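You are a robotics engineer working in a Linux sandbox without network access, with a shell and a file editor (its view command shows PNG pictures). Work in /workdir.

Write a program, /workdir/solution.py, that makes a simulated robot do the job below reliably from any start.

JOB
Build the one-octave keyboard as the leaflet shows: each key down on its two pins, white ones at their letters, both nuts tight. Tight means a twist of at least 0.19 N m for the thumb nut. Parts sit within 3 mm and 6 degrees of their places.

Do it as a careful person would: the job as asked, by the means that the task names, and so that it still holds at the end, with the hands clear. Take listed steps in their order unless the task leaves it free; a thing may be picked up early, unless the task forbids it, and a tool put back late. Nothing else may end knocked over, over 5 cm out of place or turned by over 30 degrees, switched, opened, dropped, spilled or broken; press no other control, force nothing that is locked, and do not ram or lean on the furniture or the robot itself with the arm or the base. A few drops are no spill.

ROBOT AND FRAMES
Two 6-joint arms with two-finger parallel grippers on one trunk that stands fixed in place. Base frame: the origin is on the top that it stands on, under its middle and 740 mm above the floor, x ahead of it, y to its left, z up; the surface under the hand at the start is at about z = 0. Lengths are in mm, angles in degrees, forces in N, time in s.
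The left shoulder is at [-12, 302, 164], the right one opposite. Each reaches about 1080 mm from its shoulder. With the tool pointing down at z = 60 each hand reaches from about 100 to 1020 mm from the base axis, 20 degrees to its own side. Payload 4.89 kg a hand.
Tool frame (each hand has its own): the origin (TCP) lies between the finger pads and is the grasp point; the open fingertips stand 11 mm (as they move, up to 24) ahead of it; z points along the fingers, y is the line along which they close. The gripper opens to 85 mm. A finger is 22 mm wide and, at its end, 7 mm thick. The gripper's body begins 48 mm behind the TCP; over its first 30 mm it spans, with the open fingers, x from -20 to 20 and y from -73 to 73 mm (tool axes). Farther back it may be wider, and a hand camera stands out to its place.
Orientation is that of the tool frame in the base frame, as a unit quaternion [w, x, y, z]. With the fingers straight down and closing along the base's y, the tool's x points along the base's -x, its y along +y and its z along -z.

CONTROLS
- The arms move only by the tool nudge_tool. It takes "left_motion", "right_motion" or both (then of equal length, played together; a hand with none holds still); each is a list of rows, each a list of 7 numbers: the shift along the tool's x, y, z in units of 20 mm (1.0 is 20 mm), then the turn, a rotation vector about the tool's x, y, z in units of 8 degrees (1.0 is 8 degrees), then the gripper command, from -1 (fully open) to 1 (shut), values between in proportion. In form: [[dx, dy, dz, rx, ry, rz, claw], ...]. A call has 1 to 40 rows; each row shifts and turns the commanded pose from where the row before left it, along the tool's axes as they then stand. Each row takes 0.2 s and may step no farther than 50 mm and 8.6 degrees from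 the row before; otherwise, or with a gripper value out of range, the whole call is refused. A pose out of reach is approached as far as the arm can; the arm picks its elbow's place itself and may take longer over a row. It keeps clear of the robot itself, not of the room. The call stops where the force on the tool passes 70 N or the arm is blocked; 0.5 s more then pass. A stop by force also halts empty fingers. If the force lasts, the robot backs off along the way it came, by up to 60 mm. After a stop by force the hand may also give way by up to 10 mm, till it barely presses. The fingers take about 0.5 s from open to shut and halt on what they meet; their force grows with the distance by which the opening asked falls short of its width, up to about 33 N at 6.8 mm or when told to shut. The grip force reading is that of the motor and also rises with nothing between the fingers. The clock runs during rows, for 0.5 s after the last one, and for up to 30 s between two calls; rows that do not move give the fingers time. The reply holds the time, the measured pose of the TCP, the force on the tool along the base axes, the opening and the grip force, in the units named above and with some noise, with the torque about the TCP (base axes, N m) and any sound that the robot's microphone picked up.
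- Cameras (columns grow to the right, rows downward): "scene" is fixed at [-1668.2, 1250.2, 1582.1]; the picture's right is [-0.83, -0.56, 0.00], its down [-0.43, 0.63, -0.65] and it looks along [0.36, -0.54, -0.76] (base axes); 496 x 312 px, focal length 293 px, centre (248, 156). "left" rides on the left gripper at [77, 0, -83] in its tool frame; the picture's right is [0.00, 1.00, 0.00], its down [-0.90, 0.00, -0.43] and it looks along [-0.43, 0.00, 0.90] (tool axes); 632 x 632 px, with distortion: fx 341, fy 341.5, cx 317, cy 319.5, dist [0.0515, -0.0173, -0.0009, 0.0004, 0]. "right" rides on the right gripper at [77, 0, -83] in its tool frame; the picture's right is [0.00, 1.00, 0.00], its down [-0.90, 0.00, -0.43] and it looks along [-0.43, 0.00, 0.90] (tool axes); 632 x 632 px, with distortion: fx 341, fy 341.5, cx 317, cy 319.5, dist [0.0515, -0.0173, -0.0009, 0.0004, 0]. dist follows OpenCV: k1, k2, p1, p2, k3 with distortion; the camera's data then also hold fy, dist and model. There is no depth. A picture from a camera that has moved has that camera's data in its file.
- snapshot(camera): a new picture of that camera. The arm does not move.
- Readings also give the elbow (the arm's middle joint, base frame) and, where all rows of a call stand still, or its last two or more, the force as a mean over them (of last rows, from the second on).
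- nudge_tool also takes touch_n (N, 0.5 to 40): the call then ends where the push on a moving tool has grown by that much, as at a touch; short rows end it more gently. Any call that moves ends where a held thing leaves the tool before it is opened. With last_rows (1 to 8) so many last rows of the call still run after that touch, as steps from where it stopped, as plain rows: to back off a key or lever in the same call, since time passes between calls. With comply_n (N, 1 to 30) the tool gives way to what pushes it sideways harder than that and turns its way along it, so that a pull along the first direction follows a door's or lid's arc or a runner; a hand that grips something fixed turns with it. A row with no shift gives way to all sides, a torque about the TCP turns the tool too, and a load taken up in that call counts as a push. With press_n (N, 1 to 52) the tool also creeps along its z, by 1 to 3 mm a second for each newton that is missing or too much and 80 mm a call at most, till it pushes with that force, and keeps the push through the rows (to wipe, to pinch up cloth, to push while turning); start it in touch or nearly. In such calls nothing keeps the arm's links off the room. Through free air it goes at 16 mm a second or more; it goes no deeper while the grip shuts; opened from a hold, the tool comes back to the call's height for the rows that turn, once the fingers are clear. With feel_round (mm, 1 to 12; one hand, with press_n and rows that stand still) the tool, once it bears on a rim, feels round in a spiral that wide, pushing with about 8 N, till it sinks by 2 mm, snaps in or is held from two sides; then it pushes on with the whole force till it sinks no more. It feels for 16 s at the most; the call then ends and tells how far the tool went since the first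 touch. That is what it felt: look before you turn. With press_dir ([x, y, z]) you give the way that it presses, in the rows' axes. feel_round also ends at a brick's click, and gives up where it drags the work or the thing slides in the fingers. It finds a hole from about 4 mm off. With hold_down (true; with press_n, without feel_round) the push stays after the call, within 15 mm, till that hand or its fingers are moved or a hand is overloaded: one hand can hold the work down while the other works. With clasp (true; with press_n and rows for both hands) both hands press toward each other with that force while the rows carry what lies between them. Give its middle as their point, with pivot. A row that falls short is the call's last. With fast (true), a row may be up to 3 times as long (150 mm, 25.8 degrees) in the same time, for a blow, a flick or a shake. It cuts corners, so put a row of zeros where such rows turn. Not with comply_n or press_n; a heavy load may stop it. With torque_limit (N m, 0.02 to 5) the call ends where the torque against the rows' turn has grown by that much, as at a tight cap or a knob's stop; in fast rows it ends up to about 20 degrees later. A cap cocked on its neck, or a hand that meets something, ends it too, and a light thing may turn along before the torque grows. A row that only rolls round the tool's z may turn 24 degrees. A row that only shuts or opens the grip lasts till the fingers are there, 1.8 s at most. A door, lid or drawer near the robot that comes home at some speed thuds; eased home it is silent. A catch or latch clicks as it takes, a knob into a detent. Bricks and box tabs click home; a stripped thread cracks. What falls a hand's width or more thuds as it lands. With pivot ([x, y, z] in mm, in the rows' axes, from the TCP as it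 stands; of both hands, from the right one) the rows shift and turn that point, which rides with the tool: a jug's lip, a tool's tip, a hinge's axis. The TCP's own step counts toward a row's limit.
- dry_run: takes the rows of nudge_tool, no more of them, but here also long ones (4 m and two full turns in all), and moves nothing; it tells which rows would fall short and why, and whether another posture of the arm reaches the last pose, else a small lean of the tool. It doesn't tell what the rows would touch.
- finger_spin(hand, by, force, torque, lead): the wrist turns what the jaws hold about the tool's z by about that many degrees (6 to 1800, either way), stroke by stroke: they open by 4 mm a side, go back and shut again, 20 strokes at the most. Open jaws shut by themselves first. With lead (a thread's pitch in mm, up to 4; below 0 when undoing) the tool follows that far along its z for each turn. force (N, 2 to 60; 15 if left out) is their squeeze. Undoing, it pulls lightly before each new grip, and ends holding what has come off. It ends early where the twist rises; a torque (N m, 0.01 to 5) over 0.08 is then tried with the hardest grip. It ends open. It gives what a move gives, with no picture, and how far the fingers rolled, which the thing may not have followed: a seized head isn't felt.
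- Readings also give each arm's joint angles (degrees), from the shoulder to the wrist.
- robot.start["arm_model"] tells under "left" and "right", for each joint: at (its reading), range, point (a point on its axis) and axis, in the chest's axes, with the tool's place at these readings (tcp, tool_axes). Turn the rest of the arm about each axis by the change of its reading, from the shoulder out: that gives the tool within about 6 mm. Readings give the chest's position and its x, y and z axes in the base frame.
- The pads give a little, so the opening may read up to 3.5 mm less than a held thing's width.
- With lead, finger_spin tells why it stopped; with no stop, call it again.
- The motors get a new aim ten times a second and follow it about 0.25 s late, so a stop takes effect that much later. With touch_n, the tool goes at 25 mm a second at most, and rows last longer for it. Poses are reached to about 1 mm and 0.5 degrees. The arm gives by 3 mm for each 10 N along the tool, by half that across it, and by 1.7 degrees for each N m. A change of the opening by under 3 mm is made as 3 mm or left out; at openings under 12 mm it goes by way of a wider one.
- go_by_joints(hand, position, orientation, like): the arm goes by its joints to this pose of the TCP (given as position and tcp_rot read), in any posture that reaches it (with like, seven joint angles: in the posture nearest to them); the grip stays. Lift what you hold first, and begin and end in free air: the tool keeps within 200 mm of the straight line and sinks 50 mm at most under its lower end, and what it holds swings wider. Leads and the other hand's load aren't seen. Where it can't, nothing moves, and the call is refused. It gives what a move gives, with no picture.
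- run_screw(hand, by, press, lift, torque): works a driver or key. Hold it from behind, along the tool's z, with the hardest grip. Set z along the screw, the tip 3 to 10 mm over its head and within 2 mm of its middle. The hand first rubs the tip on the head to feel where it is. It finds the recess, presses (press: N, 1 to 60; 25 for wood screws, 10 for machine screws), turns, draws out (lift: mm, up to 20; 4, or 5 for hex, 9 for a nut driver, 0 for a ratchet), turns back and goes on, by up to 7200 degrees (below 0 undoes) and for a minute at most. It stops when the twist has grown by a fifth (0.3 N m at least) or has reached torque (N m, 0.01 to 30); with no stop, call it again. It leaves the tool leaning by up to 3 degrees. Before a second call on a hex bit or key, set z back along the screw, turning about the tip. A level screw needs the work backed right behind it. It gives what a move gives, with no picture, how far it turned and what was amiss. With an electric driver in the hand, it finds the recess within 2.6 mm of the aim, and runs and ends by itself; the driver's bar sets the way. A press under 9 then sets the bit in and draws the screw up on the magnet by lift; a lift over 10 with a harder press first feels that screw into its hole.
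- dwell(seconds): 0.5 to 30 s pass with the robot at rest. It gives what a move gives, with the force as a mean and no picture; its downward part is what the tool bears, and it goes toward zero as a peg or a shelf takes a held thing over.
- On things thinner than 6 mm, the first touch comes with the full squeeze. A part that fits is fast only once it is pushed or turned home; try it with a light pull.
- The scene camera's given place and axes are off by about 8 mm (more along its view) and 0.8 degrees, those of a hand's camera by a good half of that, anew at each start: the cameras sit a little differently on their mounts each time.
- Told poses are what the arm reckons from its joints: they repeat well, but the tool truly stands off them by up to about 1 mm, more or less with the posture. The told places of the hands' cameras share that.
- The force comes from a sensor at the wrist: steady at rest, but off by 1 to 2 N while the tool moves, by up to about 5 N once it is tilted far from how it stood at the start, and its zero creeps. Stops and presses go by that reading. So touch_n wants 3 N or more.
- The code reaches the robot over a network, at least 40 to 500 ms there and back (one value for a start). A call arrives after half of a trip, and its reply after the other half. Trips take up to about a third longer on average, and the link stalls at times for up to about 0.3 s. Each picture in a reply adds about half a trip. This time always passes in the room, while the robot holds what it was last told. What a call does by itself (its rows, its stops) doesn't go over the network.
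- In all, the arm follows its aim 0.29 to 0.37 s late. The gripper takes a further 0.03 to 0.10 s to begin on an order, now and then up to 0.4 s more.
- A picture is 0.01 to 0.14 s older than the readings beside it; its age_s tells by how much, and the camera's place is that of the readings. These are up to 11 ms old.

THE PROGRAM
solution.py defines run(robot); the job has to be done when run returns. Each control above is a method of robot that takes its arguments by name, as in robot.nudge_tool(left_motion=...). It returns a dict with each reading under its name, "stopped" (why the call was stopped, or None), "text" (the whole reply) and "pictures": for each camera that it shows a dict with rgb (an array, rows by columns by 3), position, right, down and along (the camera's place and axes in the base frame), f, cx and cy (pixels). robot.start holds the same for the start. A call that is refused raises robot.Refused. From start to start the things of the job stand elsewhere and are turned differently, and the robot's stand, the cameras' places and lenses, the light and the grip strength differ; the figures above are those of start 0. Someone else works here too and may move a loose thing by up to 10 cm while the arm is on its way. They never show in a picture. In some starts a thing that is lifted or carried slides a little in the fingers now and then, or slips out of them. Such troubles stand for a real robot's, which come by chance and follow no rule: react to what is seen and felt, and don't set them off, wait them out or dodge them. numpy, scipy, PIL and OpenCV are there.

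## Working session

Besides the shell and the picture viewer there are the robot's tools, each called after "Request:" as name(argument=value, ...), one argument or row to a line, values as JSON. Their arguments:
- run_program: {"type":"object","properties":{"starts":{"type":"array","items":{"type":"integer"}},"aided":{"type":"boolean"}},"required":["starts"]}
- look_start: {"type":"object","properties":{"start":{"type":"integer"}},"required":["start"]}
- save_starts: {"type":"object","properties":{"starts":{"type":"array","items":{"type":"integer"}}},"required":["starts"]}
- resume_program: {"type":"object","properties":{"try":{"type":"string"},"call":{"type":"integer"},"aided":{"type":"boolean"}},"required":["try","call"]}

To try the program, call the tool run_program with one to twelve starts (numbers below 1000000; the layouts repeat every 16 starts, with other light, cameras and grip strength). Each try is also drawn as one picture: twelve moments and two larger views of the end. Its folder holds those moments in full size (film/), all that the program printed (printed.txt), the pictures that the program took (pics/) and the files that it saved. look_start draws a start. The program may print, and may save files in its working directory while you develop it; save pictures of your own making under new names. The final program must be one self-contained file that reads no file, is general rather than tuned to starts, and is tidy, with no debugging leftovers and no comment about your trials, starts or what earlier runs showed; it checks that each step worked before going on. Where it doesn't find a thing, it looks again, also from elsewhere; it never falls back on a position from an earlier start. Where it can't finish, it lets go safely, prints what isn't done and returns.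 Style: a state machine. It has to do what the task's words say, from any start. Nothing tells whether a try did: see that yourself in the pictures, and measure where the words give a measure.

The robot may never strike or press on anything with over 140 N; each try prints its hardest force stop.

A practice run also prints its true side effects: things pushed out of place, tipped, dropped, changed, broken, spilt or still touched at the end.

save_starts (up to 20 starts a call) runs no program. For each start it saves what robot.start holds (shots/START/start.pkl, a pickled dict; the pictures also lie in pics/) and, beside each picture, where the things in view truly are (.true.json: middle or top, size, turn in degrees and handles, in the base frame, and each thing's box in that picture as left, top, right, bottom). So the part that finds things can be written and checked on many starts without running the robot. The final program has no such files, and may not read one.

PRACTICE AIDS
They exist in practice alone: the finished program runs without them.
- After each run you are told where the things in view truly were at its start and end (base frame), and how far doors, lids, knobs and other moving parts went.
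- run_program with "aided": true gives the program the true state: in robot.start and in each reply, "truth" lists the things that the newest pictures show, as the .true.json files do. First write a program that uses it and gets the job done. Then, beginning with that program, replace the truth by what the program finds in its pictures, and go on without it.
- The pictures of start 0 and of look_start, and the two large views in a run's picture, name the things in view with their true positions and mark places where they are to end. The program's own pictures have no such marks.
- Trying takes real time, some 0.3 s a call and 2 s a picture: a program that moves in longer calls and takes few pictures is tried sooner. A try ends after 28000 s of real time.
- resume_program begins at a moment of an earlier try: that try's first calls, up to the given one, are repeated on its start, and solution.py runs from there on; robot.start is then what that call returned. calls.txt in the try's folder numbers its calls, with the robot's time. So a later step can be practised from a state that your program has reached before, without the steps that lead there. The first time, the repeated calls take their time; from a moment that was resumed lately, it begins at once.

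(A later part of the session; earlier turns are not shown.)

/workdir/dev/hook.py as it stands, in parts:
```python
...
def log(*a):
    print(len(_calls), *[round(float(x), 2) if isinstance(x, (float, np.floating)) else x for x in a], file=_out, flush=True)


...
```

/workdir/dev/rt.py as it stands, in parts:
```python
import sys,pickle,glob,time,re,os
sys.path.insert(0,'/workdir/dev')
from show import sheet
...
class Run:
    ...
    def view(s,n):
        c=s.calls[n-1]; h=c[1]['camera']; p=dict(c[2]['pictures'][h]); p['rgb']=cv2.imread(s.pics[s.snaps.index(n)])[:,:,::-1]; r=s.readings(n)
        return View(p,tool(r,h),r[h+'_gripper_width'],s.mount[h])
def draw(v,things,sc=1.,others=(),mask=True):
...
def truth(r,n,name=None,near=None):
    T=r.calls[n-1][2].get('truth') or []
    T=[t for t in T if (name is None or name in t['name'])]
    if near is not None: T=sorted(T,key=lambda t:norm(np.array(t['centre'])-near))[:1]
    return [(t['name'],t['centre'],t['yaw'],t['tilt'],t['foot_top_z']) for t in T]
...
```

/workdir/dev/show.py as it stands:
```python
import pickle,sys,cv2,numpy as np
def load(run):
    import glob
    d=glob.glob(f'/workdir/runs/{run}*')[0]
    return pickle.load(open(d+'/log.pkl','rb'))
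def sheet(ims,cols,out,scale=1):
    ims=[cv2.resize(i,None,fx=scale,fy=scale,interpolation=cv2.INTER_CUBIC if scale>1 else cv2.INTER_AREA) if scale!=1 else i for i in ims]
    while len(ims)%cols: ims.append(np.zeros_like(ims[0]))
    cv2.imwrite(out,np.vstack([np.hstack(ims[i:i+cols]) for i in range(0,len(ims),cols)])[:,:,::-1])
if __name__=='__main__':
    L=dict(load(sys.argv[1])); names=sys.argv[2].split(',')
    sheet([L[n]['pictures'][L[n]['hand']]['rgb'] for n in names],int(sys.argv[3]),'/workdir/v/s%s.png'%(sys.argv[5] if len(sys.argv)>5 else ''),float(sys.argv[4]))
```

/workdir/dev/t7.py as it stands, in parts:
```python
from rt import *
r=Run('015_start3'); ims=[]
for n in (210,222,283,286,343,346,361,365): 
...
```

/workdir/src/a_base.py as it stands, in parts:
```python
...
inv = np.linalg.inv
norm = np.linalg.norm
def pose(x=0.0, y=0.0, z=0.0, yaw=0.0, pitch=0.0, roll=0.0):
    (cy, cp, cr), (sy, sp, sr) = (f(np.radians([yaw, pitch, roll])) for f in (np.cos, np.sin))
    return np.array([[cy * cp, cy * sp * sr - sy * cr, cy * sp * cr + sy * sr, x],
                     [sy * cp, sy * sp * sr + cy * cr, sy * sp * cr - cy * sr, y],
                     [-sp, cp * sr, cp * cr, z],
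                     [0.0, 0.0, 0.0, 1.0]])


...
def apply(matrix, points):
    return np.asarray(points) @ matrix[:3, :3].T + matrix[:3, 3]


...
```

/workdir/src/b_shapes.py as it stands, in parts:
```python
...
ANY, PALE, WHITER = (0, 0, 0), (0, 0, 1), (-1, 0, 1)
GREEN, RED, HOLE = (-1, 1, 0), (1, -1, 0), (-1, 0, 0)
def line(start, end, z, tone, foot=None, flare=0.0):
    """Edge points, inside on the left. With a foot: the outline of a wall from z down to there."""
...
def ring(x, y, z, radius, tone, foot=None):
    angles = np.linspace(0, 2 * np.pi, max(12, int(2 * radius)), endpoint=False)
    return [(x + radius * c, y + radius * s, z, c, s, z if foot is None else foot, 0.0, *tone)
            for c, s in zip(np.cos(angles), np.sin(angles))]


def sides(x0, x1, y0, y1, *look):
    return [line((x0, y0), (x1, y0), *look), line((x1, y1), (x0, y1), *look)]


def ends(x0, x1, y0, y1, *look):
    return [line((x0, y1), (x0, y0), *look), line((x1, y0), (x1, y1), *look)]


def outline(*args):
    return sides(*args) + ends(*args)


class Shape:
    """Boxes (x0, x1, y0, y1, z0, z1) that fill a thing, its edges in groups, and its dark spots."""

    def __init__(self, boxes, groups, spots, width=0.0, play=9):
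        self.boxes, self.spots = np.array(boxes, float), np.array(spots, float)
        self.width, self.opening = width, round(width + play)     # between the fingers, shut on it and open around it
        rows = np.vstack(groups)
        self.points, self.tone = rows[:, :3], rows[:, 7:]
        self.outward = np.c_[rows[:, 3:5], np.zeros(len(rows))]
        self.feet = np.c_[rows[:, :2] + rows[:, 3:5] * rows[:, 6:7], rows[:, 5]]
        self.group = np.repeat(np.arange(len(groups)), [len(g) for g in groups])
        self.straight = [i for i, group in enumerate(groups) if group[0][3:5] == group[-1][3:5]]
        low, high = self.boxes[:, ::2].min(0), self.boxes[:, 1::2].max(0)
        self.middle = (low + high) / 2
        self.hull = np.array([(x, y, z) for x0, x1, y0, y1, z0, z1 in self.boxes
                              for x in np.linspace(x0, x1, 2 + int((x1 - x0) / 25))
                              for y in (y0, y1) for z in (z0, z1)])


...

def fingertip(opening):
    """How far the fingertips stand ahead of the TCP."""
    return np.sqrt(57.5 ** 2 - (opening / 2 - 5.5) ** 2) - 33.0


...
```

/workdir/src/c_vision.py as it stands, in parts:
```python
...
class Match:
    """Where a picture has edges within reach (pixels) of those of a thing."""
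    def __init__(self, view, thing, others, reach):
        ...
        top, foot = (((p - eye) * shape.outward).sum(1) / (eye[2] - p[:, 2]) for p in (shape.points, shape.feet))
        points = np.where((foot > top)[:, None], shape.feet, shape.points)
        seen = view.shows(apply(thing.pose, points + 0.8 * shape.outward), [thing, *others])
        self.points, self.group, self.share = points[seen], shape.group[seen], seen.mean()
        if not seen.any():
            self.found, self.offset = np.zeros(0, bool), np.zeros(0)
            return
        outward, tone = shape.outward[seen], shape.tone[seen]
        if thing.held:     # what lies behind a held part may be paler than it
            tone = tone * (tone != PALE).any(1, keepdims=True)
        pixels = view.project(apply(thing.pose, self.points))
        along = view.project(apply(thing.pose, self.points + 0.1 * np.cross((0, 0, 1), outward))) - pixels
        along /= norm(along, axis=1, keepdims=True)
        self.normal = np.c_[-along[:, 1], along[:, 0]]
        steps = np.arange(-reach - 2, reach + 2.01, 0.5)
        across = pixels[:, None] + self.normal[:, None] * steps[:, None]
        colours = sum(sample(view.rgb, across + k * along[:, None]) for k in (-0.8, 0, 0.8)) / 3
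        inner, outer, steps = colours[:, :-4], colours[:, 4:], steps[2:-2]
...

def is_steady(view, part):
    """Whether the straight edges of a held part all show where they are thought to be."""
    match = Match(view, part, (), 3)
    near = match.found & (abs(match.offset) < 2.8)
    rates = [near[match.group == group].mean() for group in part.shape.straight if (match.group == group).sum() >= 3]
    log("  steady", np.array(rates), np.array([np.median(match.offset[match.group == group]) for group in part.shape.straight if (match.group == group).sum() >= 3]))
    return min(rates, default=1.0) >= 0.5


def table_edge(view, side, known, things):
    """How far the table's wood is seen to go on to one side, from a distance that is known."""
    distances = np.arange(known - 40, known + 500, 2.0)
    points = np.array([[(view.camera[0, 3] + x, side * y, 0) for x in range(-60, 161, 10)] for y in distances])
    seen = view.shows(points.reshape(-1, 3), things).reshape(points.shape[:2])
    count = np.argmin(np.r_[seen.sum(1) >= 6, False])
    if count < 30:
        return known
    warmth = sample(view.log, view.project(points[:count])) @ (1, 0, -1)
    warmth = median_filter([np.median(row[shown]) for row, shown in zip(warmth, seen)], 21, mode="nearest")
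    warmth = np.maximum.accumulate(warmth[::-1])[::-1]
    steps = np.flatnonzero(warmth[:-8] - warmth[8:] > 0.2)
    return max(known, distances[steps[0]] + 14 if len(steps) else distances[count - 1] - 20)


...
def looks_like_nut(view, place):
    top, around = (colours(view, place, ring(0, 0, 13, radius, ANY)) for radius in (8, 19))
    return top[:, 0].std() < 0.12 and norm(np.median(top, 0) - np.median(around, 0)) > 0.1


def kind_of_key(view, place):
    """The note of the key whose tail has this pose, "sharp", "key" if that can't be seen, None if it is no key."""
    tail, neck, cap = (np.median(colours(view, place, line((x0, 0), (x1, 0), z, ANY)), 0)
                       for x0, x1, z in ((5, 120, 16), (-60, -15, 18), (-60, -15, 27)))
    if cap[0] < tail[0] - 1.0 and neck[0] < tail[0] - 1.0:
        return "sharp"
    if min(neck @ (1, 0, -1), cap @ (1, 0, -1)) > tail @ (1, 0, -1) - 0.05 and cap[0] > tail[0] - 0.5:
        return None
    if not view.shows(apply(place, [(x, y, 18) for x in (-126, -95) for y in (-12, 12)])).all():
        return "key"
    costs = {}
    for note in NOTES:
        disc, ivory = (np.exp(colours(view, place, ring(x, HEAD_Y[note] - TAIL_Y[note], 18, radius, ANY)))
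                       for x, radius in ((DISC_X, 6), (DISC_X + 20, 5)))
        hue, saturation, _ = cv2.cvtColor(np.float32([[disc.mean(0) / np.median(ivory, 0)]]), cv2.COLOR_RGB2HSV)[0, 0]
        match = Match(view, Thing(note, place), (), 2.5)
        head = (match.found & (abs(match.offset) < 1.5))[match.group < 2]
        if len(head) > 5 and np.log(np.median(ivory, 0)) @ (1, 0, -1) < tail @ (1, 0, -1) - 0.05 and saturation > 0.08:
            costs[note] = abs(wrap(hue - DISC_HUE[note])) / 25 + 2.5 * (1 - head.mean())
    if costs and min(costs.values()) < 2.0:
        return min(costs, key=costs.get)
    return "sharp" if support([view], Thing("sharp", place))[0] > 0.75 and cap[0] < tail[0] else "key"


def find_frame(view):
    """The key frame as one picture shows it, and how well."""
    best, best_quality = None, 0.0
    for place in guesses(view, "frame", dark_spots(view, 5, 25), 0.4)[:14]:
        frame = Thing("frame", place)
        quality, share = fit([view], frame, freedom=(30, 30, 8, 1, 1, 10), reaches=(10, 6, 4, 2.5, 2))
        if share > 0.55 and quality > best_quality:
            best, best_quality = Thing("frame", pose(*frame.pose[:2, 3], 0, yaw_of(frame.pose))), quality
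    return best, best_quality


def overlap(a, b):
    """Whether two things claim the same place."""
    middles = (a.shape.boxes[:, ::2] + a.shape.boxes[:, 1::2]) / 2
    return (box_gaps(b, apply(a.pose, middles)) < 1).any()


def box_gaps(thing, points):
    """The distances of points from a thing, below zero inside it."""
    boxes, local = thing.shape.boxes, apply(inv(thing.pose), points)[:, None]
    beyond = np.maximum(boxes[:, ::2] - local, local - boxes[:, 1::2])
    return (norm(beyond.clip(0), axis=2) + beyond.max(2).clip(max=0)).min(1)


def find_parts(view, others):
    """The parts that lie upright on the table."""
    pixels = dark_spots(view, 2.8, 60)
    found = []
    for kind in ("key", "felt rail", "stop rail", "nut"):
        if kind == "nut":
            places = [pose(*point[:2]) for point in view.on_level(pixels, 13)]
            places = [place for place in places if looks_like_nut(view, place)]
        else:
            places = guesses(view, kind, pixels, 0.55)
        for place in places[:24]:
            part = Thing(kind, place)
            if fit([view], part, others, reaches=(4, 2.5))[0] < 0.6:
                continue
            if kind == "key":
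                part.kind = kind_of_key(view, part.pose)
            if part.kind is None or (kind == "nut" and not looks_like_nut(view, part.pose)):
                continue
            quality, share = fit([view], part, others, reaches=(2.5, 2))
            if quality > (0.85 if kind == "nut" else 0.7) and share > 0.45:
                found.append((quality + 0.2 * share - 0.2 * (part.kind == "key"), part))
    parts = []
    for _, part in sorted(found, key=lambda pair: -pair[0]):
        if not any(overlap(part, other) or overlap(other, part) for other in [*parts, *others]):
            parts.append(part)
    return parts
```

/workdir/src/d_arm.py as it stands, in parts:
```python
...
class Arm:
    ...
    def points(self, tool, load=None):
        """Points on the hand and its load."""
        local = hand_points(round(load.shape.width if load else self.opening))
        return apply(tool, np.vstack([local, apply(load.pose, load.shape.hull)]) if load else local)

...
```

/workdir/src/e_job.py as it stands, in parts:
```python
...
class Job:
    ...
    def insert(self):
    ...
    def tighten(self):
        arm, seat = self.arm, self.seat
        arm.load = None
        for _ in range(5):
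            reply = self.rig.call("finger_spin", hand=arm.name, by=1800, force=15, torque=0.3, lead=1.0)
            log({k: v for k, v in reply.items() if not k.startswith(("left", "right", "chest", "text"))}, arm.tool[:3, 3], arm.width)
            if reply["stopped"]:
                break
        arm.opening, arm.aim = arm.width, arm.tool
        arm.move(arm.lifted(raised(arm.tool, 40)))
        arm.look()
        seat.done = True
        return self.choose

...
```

View /workdir/v/s1.png

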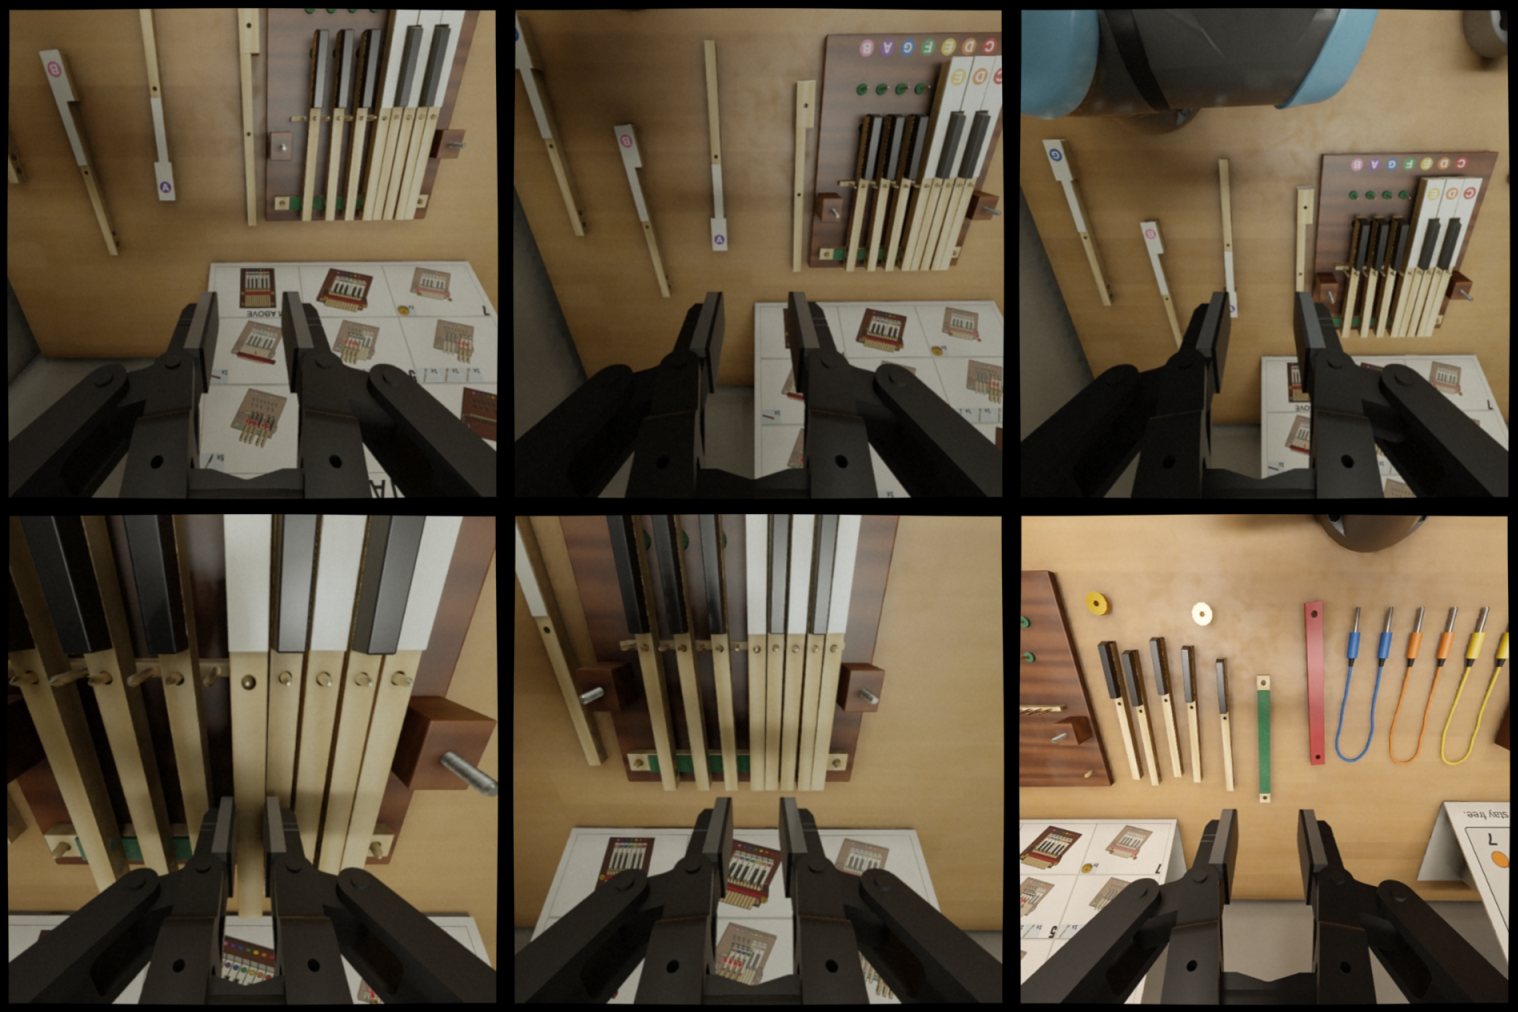

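```bash
cd /workdir && sed -n 260,330p runs/015_start3/log.txt | cut -c1-330; python3 - <<'E'
import sys; sys.path.insert(0,'/workdir/dev')
from rt import *
r=Run('015_start3')
for i,c in enumerate(r.calls):
    if c[0]=='finger_spin': print(i+1,c[2]['text'][:700].replace('\n',' | ')[:120], {k:v for k,v in c[2].items() if k.startswith('left') and 'joint' not in k and 'elbow' not in k})
print(r.calls[350][2]['truth'][:3])
E
```

```text
334 check 0.94 0.96 [ 0.79 -0.47  0.45  0.06  0.26 -0.22]
334 ===== the left nut 499.1
334 plan 99 left [144.58  83.93   6.5 ] [ 0.    0.   27.07  0.   -0.    0.  ]
334 plan 101 left [144.58  83.93   6.5 ] [ 0.    0.   27.07  0.   -0.   30.  ]
334 plan 101 left [144.58  83.93   6.5 ] [  0.     0.    27.07  -0.    -0.   -30.  ]
334 plan 101 right [144.58  83.93   6.5 ] [ 0.    0.   27.07  0.   -0.    0.  ]
336 dry 27 every row is in reach
338 pre-grasp 0.97 1.0 [ 0.41  0.18  0.   -0.   -0.    1.21]
340 width 25.8 miss [ 0.09 -0.11  0.37 -0.11 -0.12 -0.28]
343 in hand 0.86 [ 0.83  0.39  0.   -0.    0.    0.  ] 25.8
343   steady [] []
343 frame 0.82 0.09 [1.56 0.26 0.   0.   0.   0.  ]
344   miss [0.09 0.53 0.57 0.11 0.1  0.1 ]
345 stopped: stopped in row 5 (right hand): the force on the tool changed by as much as was asked; the commanded pose now lies on the row's line, as far along as the tool got
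346 down [ 0.15  0.02  6.54 -0.    0.1  -0.1 ] [-2.1, -0.5, 0.2] [0.03, -0.22, -0.01]
347 {'stopped': None, 'time': 587.6, 'fingers rolled': 1020.0, 'strokes': 7, 'truth': [{'name': 'key frame', 'centre': [350.0, -190.0, 39.0], 'size': [236.0, 300.0, 77.0], 'yaw': -88.0, 'tilt': 0, 'foot_top_z': [0.0, 77.0]}, {'name': 'note c key', 'centre': [357.0, -119.0, 39.0], 'size': [22.0, 262.0, 18.0], 'yaw': -88.0, 'tilt'
348 {'stopped': None, 'time': 648.5, 'fingers rolled': 900.0, 'strokes': 6, 'truth': [{'name': 'key frame', 'centre': [349.0, -189.0, 39.0], 'size': [236.0, 300.0, 77.0], 'yaw': -88.0, 'tilt': 0, 'foot_top_z': [0.0, 77.0]}, {'name': 'note c key', 'centre': [356.0, -119.0, 39.0], 'size': [22.0, 262.0, 18.0], 'yaw': -88.0, 'tilt':
349 {'stopped': 'the twist at the wrist rose to the torque asked for', 'time': 683.0, 'fingers rolled': 256.0, 'strokes': 4, 'truth': [{'name': 'key frame', 'centre': [349.0, -189.0, 39.0], 'size': [236.0, 300.0, 77.0], 'yaw': -88.0, 'tilt': 0, 'foot_top_z': [0.0, 77.0]}, {'name': 'note c key', 'centre': [356.0, -119.0, 39.0], '
351 ===== the right nut 684.0
353 scan 200 -150 [731, 580] nut(49,-128)
353 plan 70 right [  49.41 -128.42    6.5 ] [ 0.    0.   27.07  0.   -0.    0.  ]
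354 dry 19 every row is in reach
356 pre-grasp 0.94 1.0 [-0.27  0.68  0.   -0.   -0.    1.76]
358 width 25.2 miss [-0.19  1.03 -0.43  0.11  0.23  0.15]
361 in hand 0.91 [-1.5   0.29 -0.    0.    0.    0.  ] 25.2
361   steady [] []
361 frame 0.85 0.09 [-0.62  0.62 -0.    0.    0.    0.15]
362   miss [-0.04  0.87  0.47  0.   -0.01 -0.22]
363   miss [-0.1  -0.33 -0.33  0.   -0.01 -0.22]
364 stopped: stopped in row 3 (right hand): the force on the tool changed by as much as was asked; the commanded pose now lies on the row's line, as far along as the tool got
365 down [ 0.6  -0.25 12.85 -0.   -0.01  0.22] [-1.4, 0.2, -0.1] [-0.01, -0.21, -0.02]
366 {'stopped': 'the grip shut on nothing', 'time': 724.5, 'fingers rolled': 150.0, 'strokes': 2, 'truth': [{'name': 'key frame', 'centre': [349.0, -189.0, 39.0], 'size': [236.0, 300.0, 77.0], 'yaw': -88.0, 'tilt': 0, 'foot_top_z': [0.0, 77.0]}, {'name': 'note c key', 'centre': [356.0, -119.0, 39.0], 'size': [22.0, 262.0, 18.0],
371 cpu 49.05
347 time: 587.6 | left_position: [412.5, 424.9, 500.5] | left_tcp_rot: [-0.002, -0.001, 1.0, 0.002] | left_force: [0.1, -0.9 {'left_position': [412.5, 424.9, 500.5], 'left_tcp_rot': [-0.002, -0.001, 1.0, 0.002], 'left_force': [0.1, -0.9, 0.3], 'left_mean force': [0.13, -0.55, 0.43], 'left_ft_torque': [0.1, 0.0, 0.01], 'left_gripper_width': 38.1, 'left_gripper_force': 0.1}
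348 time: 648.5 | left_position: [412.5, 424.9, 500.5] | left_tcp_rot: [-0.002, -0.001, 1.0, 0.002] | left_force: [0.2, -0.3 {'left_position': [412.5, 424.9, 500.5], 'left_tcp_rot': [-0.002, -0.001, 1.0, 0.002], 'left_force': [0.2, -0.3, 0.2], 'left_mean force': [0.21, -0.37, 0.37], 'left_ft_torque': [0.01, 0.0, 0.01], 'left_gripper_width': 38.1, 'left_gripper_force': 0.1}
349 time: 683.0 | left_position: [412.5, 424.9, 500.5] | left_tcp_rot: [-0.002, -0.002, 1.0, 0.002] | left_force: [0.4, -0.5 {'left_position': [412.5, 424.9, 500.5], 'left_tcp_rot': [-0.002, -0.002, 1.0, 0.002], 'left_force': [0.4, -0.5, 0.5], 'left_mean force': [0.36, -0.42, 0.34], 'left_ft_torque': [0.05, 0.03, 0.01], 'left_gripper_width': 38.1, 'left_gripper_force': 0.0}
366 time: 724.5 | left_position: [412.5, 424.9, 500.5] | left_tcp_rot: [-0.002, -0.001, 1.0, 0.002] | left_force: [0.5, -0.3 {'left_position': [412.5, 424.9, 500.5], 'left_tcp_rot': [-0.002, -0.001, 1.0, 0.002], 'left_force': [0.5, -0.3, 0.2], 'left_mean force': [0.4, -0.7, 0.23], 'left_ft_torque': [0.03, 0.05, 0.01], 'left_gripper_width': 38.1, 'left_gripper_force': 0.1}
[{'name': 'key frame', 'centre': [349.0, -189.0, 39.0], 'size': [236.0, 300.0, 77.0], 'yaw': -88.0, 'tilt': 0, 'foot_top_z': [0.0, 77.0]}, {'name': 'note c key', 'centre': [356.0, -119.0, 39.0], 'size': [22.0, 262.0, 18.0], 'yaw': -88.0, 'tilt': 0, 'foot_top_z': [30.0, 48.0]}, {'name': 'sharp key', 'centre': [382.0, -126.0, 45.0], 'size': [12.0, 208.0, 29.0], 'yaw': -87.0, 'tilt': 0, 'foot_top_z': [30.0, 59.0]}]
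```

```bash
cd /workdir/dev && python3 rt.py 015_start3 338,343,346,351,283,334 0.8
```

```text
(no output)
```

View /workdir/v/s1.png

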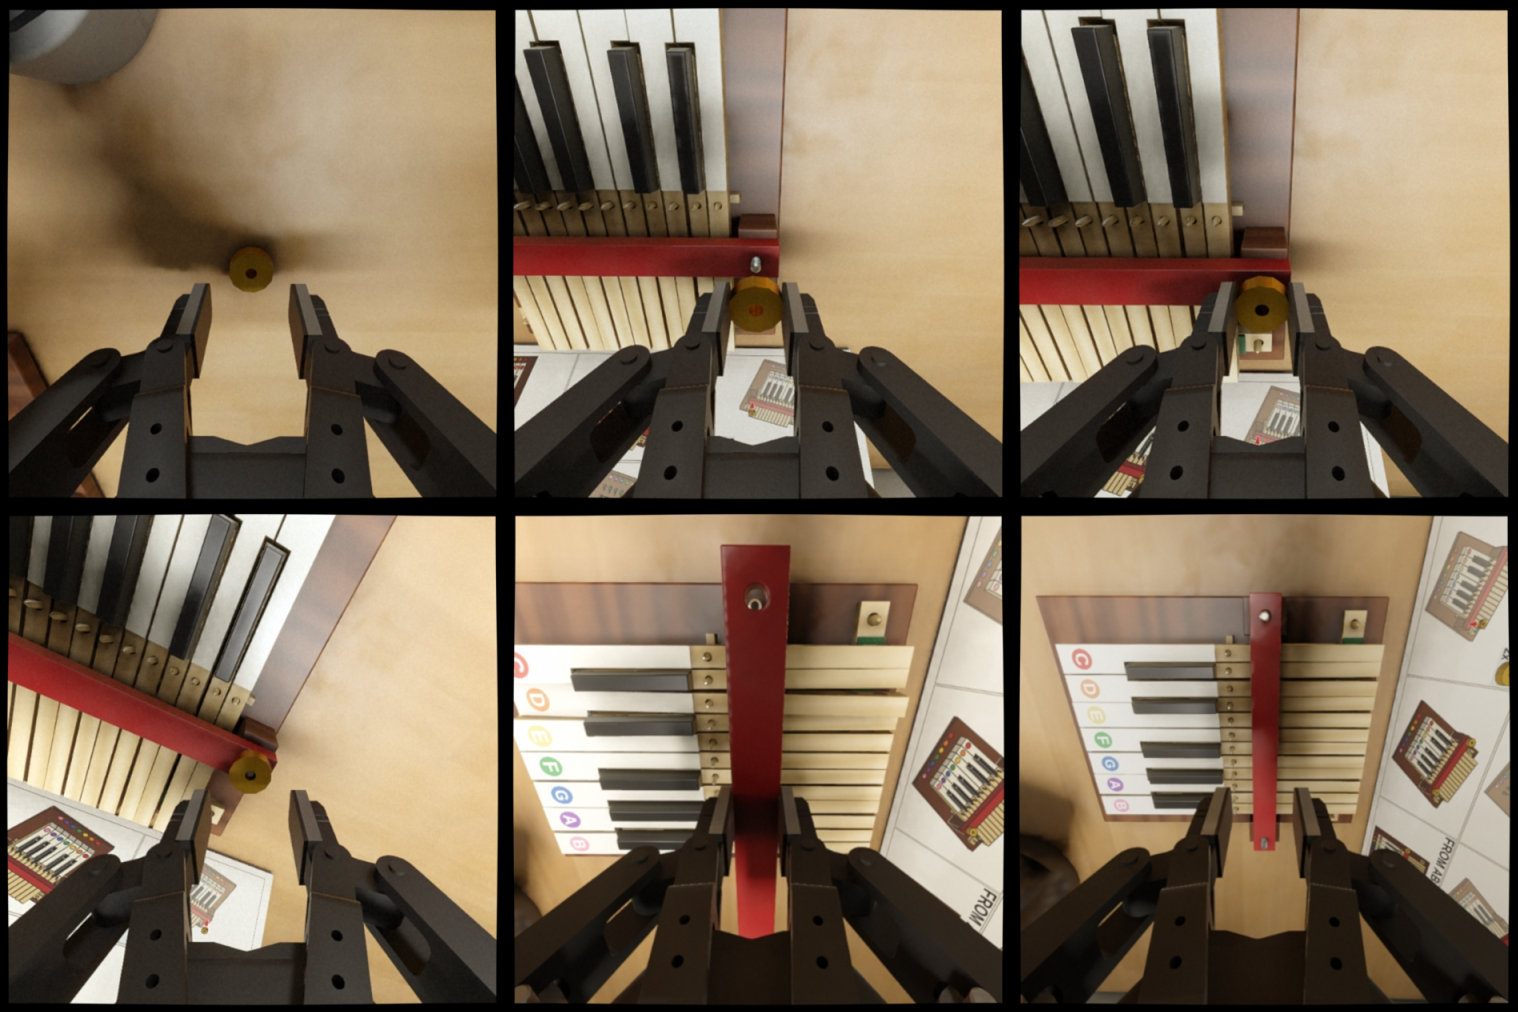

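```bash
cd /workdir && python3 - <<'E'
import sys; sys.path.insert(0,'/workdir/dev')
from rt import *
r=Run('015_start3')
for n in (202,283,334,370):
    print(n,[(t[0][5:7] if 'note' in t[0] else t[0][:5],t[3],t[4]) for t in truth(r,n) if 'leaf' not in t[0] and 'patch' not in t[0]])
v=r.view(283); im=draw(v,[],2.2,mask=False)[200:1000,:1200]; cv2.imwrite('v/s1.png',im[:,:,::-1])
E
```

```text
202 [('key f', 0, [0.0, 77.0]), ('c ', 0, [30.0, 48.0]), ('sharp', 0, [30.0, 59.0]), ('d ', 5, [19.0, 59.0]), ('sharp', 0, [30.0, 59.0]), ('e ', 6, [30.0, 61.0]), ('f ', 0, [0.0, 18.0]), ('sharp', 0, [30.0, 59.0]), ('g ', 0, [0.0, 18.0]), ('sharp', 0, [30.0, 59.0]), ('a ', 0, [0.0, 18.0]), ('sharp', 0, [30.0, 59.0]), ('felt ', 0, [16.0, 30.0]), ('stop ', 0, [0.0, 14.0])]
283 [('key f', 0, [0.0, 77.0]), ('c ', 0, [30.0, 48.0]), ('sharp', 0, [30.0, 59.0]), ('d ', 5, [19.0, 58.0]), ('sharp', 0, [30.0, 59.0]), ('e ', 0, [30.0, 48.0]), ('f ', 0, [30.0, 48.0]), ('sharp', 0, [30.0, 59.0]), ('g ', 0, [30.0, 48.0]), ('sharp', 0, [30.0, 59.0]), ('a ', 0, [30.0, 48.0]), ('sharp', 0, [30.0, 59.0]), ('b ', 0, [30.0, 48.0]), ('felt ', 0, [16.0, 30.0]), ('stop ', 0, [104.0, 119.0])]
334 [('key f', 0, [0.0, 77.0]), ('c ', 0, [30.0, 48.0]), ('sharp', 0, [30.0, 59.0]), ('d ', 0, [30.0, 48.0]), ('sharp', 0, [30.0, 59.0]), ('e ', 0, [30.0, 48.0]), ('f ', 0, [30.0, 48.0]), ('sharp', 0, [30.0, 59.0]), ('g ', 0, [30.0, 48.0]), ('sharp', 0, [30.0, 59.0]), ('a ', 0, [30.0, 48.0]), ('sharp', 0, [30.0, 59.0]), ('b ', 0, [30.0, 48.0]), ('felt ', 0, [16.0, 30.0]), ('stop ', 0, [53.0, 67.0])]
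370 [('key f', 0, [0.0, 77.0]), ('c ', 0, [30.0, 48.0]), ('sharp', 0, [30.0, 59.0]), ('d ', 0, [30.0, 48.0]), ('sharp', 0, [30.0, 59.0]), ('e ', 0, [30.0, 48.0]), ('f ', 0, [30.0, 48.0]), ('sharp', 0, [30.0, 59.0]), ('g ', 0, [30.0, 48.0]), ('sharp', 0, [30.0, 59.0]), ('a ', 0, [30.0, 48.0]), ('sharp', 0, [30.0, 59.0]), ('b ', 0, [30.0, 48.0]), ('felt ', 0, [16.0, 30.0]), ('stop ', 0, [53.0, 67.0]), ('thumb', 180, [16.0, 29.0])]
```

View /workdir/v/s1.png

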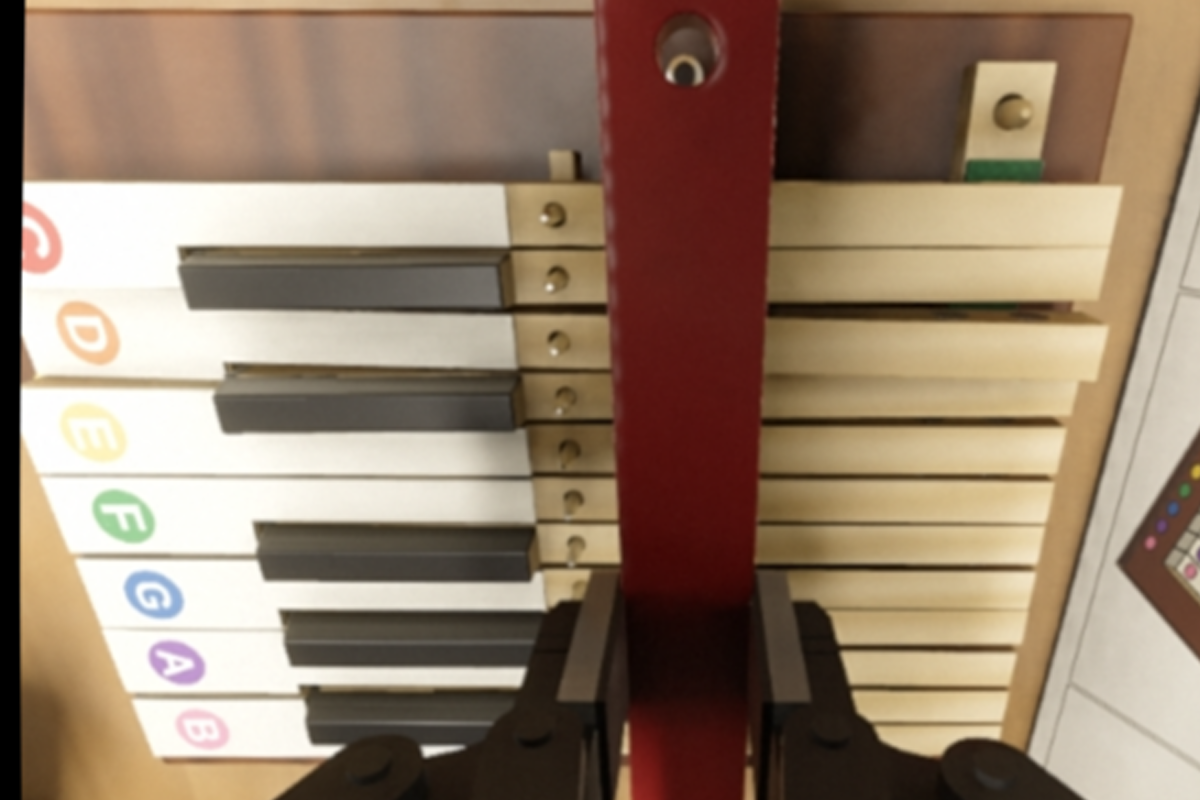

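```bash
cd /workdir && rm -rf src_v2 && cp -r src src_v2 && python3 - <<'E'
import re
s=open('src/b_shapes.py').read()
a=s.index('class Shape:'); b=s.index('def fingertip')
new='''def placed_boxes(boxes, place):
    """Boxes after a move that turns them by right angles."""
    corners = apply(place, boxes.reshape(-1, 3, 2).transpose(0, 2, 1))
    return np.sort(corners, axis=1).transpose(0, 2, 1).reshape(-1, 6)


def box_gaps(boxes, points):
    """The distances of points from some boxes, below zero inside them."""
    beyond = np.maximum(boxes[:, ::2] - points[:, None], points[:, None] - boxes[:, 1::2])
    return (norm(beyond.clip(0), axis=2) + beyond.max(2).clip(max=0)).min(1)


class Shape:
    """Boxes (x0, x1, y0, y1, z0, z1) that fill a thing, its edges in groups, and its dark spots."""

    def __init__(self, kind, boxes, groups, spots=(), width=0.0, height=0.0):
        self.kind, self.boxes, self.spots = kind, np.array(boxes, float), np.array(spots, float)
        self.width, self.height = width, height     # where the fingers take it
        self.opening = round(width + (13 if kind == "nut" else 9))
        self.roll, self.turn = 0, np.eye(4)     # how it lies, and the move from upright to that
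        self.groups = [np.array(group, float) for group in groups]
        rows = np.vstack(groups)
        self.points, self.tone = rows[:, :3], rows[:, 7:]
        self.outward = np.c_[rows[:, 3:5], np.zeros(len(rows))]
        self.feet = np.c_[rows[:, :2] + rows[:, 3:5] * rows[:, 6:7], rows[:, 5]]
        self.group = np.repeat(np.arange(len(groups)), [len(group) for group in groups])
        self.sharp_edges = [i for i, group in enumerate(self.groups) if not np.ptp(group[:, 3]) and not group[0, 6]]
        self.low, self.high = self.boxes[:, ::2].min(0), self.boxes[:, 1::2].max(0)
        self.middle = (self.low + self.high) / 2
        self.hull = np.array([(x, y, z) for x0, x1, y0, y1, z0, z1 in self.boxes
                              for x in np.linspace(x0, x1, 2 + int((x1 - x0) / 25))
                              for y in (y0, y1) for z in (z0, z1)])


NOTES = "CDEFGAB"
HEAD_Y = {note: (3 - i) * 23.5 for i, note in enumerate(NOTES)}
TAIL_Y = dict(zip(NOTES, (75.2, 47.0, 18.8, 5.04, -21.82, -48.68, -75.54)))
SHARP_Y = (61.1, 32.9, -8.39, -35.25, -62.11)
DISC_HUE = dict(zip(NOTES, (0, 27, 52, 140, 215, 275, 330)))
DISC_X, WHITE_PIN_X, SHARP_PIN_X, STUD_X, STUD_Y, PEG_X = -118.0, -110.0, -68.0, 30.0, 100.0, 105.0
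BOARD_Z, KEY_Z, PIN_Z, POST_Z, STUD_Z, PEG_Z, RAIL_Z = 16.0, 30.0, 56.0, 52.0, 77.0, 36.0, 66.0


def key_tail(half):
    return sides(0, 125, -half, half, 16, PALE) + [line((125, -half), (125, half), 16, PALE), ring(0, 0, 16, 2.35, HOLE)]


def white_key(note):
    half = 6.45 if note in "CDE" else 6.1
    right, left = (HEAD_Y[note] - TAIL_Y[note] + side * 11.15 for side in (-1, 1))
    return Shape(
        note, [(-137, -85, right, left, 0, 18), (-85, -10, -half, half, 0, 18), (-10, 125, -half, half, 0, 16)],
        sides(-137, -85, right, left, 18, PALE) + sides(-85, -10, -half, half, 18, PALE) + key_tail(half)
        + [line((-10, -half), (-10, half), 18, WHITER), line((-137, left), (-137, right), 18, PALE)],
        [(0, 0, 16)], 2 * half, 16)


def sharp_key():
    return Shape(
        "sharp", [(-83, 125, -5.85, 5.85, 0, 16), (-79, -11, -4.5, 4.5, 16, 29)],
        sides(-79, -11, -4.5, 4.5, 29, ANY, 16, 1.3) + ends(-78.7, -10.7, -4.3, 4.3, 29, ANY) + key_tail(5.85),
        [(0, 0, 16)], 11.7, 16)


def any_key():
    """A key of which only the tail has been seen."""
    return Shape("key", [(-83, 125, -6.1, 6.1, 0, 16)], key_tail(6.1), [(0, 0, 16)])


def felt_rail():
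    return Shape(
        "felt rail", [(-106, 106, -9, 9, 0, 11), (-86, 86, -9, 9, 11, 14)],
        outline(-86, 86, -8.85, 8.85, 13.5, GREEN) + ends(-106, 106, -9, 9, 11, PALE)
        + [ring(x, 0, 11, 3.6, HOLE) for x in (-96, 96)],
        [(96, 0, 11)], 18.0, 14)


def stop_rail():
    return Shape(
        "stop rail", [(-114, 114, -11, 11, 0, 14)],
        outline(-114, 114, -11, 11, 14, RED, 0) + [ring(x, 0, 14, 3.65, HOLE) for x in (-100, 100)],
        [(100, 0, 14)], 22.0, 14)


def thumb_nut():
    rim = ring(0, 0, 13, 12.7, ANY)
    return Shape("nut", [(-12, 12, -12, 12, 0, 13)],
                 [rim[i:i + 7] for i in range(0, len(rim), 7)] + [ring(0, 0, 13, 3.1, HOLE)], [(0, 0, 13)], 25.1, 13)


def key_frame():
    pins = [(WHITE_PIN_X, y) for y in HEAD_Y.values()] + [(SHARP_PIN_X, y) for y in SHARP_Y]
    boxes = [(-164.3, 134, -117.3, 117.3, 0, BOARD_Z), (-2.6, 2.6, -87.6, 87.6, BOARD_Z, KEY_Z),
             (-1.8, 1.8, -78, 78, KEY_Z, PIN_Z)] + [(x - 1.8, x + 1.8, y - 1.8, y + 1.8, 20, 38) for x, y in pins]
    groups = outline(*boxes[0][:4], BOARD_Z, ANY, 0) + outline(*boxes[1][:4], KEY_Z, PALE, BOARD_Z)
    groups += [ring(-151, y, BOARD_Z, 8, ANY) for y in HEAD_Y.values()]
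    groups += [ring(x, y, 19.6, 6.05, GREEN, BOARD_Z) for x, y in pins]
    for side in (-1, 1):
        post = (14.1, 45.9, *sorted((88.3 * side, 114 * side)))
        groups += outline(*post, POST_Z, ANY)
        boxes += [(*post, BOARD_Z, POST_Z),
                  (STUD_X - 3, STUD_X + 3, STUD_Y * side - 3, STUD_Y * side + 3, POST_Z, STUD_Z),
                  (PEG_X - 3, PEG_X + 3, 96 * side - 3, 96 * side + 3, BOARD_Z, PEG_Z)]
    return Shape("frame", boxes, groups, [(*pins[i], 20) for i in (1, 5, 9)])


SHAPES = {shape.kind: shape for shape in (*map(white_key, NOTES), any_key(), sharp_key(), felt_rail(), stop_rail(),
                                          thumb_nut(), key_frame())}


def assembly(seats):
    """The shape of the frame with the parts of these seats on it."""
    boxes, groups = list(SHAPES["frame"].boxes), list(SHAPES["frame"].groups)
    for seat in seats:
        boxes += list(placed_boxes(seat.shape.boxes, seat.pose))
        groups += [np.c_[apply(seat.pose, group[:, :3]), group[:, 3:5] @ seat.pose[:2, :2].T,
                         group[:, 5] + seat.pose[2, 3], group[:, 6:]] for group in seat.shape.groups]
    return Shape("frame", boxes, groups)


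@lru_cache(maxsize=None)
def rolled(kind, roll):
    """The shape of a key or rail that has rolled about its length by a multiple of 90 degrees."""
    upright = SHAPES[kind]
    if roll == 0:
        return upright
    width, height = (upright.width, upright.height)[::1 if roll == 180 else -1]
    turn = pose(z=height / 2, roll=roll) @ pose(z=-upright.height / 2)
    boxes, groups = placed_boxes(upright.boxes, turn), []
    for x0, x1, y0, y1, z0, z1 in boxes:
        for group in map(np.array, outline(x0, x1, y0, y1, z1, ANY)):
            beside = group[:, :3] + np.c_[group[:, 3:5], np.full(len(group), -2.5)]
            groups += [edge for edge in [group[box_gaps(boxes, beside) > 0]] if len(edge)]
    shape = Shape(kind, boxes, groups, (), width, height)
    shape.roll, shape.turn = roll, turn
    return shape


class Thing:
    def __init__(self, shape, place, aloft=False):
        self.shape, self.pose = shape, place
        self.aloft = aloft     # off the table, so that what lies behind it may be paler than it

    @property
    def kind(self):
        return self.shape.kind

    @property
    def middle(self):
        return apply(self.pose, self.shape.middle)

    @property
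    def astray(self):
        """Whether it lies otherwise than upright on the table."""
        return self.shape.roll != 0 or self.pose[2, 3] > 0.5 or self.pose[2, 2] < 0.9999

    def gaps(self, points):
        return box_gaps(self.shape.boxes, apply(inv(self.pose), points))


'''
open('src/b_shapes.py','w').write(s[:a]+new+s[b:])

s=open('src/c_vision.py').read()
s=s.replace('''        if thing.held:     # what lies behind a held part may be paler than it
''','''        if thing.aloft:
''')
s=s.replace('Thing(note, place)','Thing(SHAPES[note], place)').replace('Thing("sharp", place)','Thing(SHAPES["sharp"], place)')
s=s.replace('Thing("frame", place)','Thing(SHAPES["frame"], place)').replace('Thing("frame", pose(','Thing(frame.shape, pose(')
s=s.replace('part = Thing(kind, place)','part = Thing(SHAPES[kind], place)')
s=s.replace('''            if kind == "key":
                part.kind = kind_of_key(view, part.pose)
            if part.kind is None or (kind == "nut" and not looks_like_nut(view, part.pose)):
''','''            if kind == "key":
                part.shape = SHAPES.get(kind_of_key(view, part.pose))
            if part.shape is None or (kind == "nut" and not looks_like_nut(view, part.pose)):
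''')
s=s.replace('quality > (0.85 if kind == "nut" else 0.7)','quality > (0.9 if kind == "nut" else 0.7)')
s=s.replace('(box_gaps(b, apply(a.pose, middles)) < 1).any()','(b.gaps(apply(a.pose, middles)) < 1).any()')
a=s.index('def box_gaps'); b=s.index('def find_parts'); s=s[:a]+s[b:]
a=s.index('def is_steady'); b=s.index('def table_edge')
s=s[:a]+'''def is_steady(view, part, play):
    """Whether the straight edges of a held part all show within play (pixels) of where they are thought to be."""
    match = Match(view, part, (), play)
    near = match.found & (abs(match.offset) < play - 0.2)
    groups = [group for group in part.shape.sharp_edges if (match.group == group).sum() >= 3]
    log("  steady", np.array([near[match.group == group].mean() for group in groups]), np.array([np.median(match.offset[match.group == group]) for group in groups]))
    return all(near[match.group == group].mean() >= 0.5 for group in groups)


'''+s[b:]
open('src/c_vision.py','w').write(s)
E
grep -n "guesses(" src/*.py
```

```text
src/c_vision.py:175:def guesses(view, kind, pixels, least):
src/c_vision.py:237:    for place in guesses(view, "frame", dark_spots(view, 5, 25), 0.4)[:14]:
src/c_vision.py:260:            places = guesses(view, kind, pixels, 0.55)
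```

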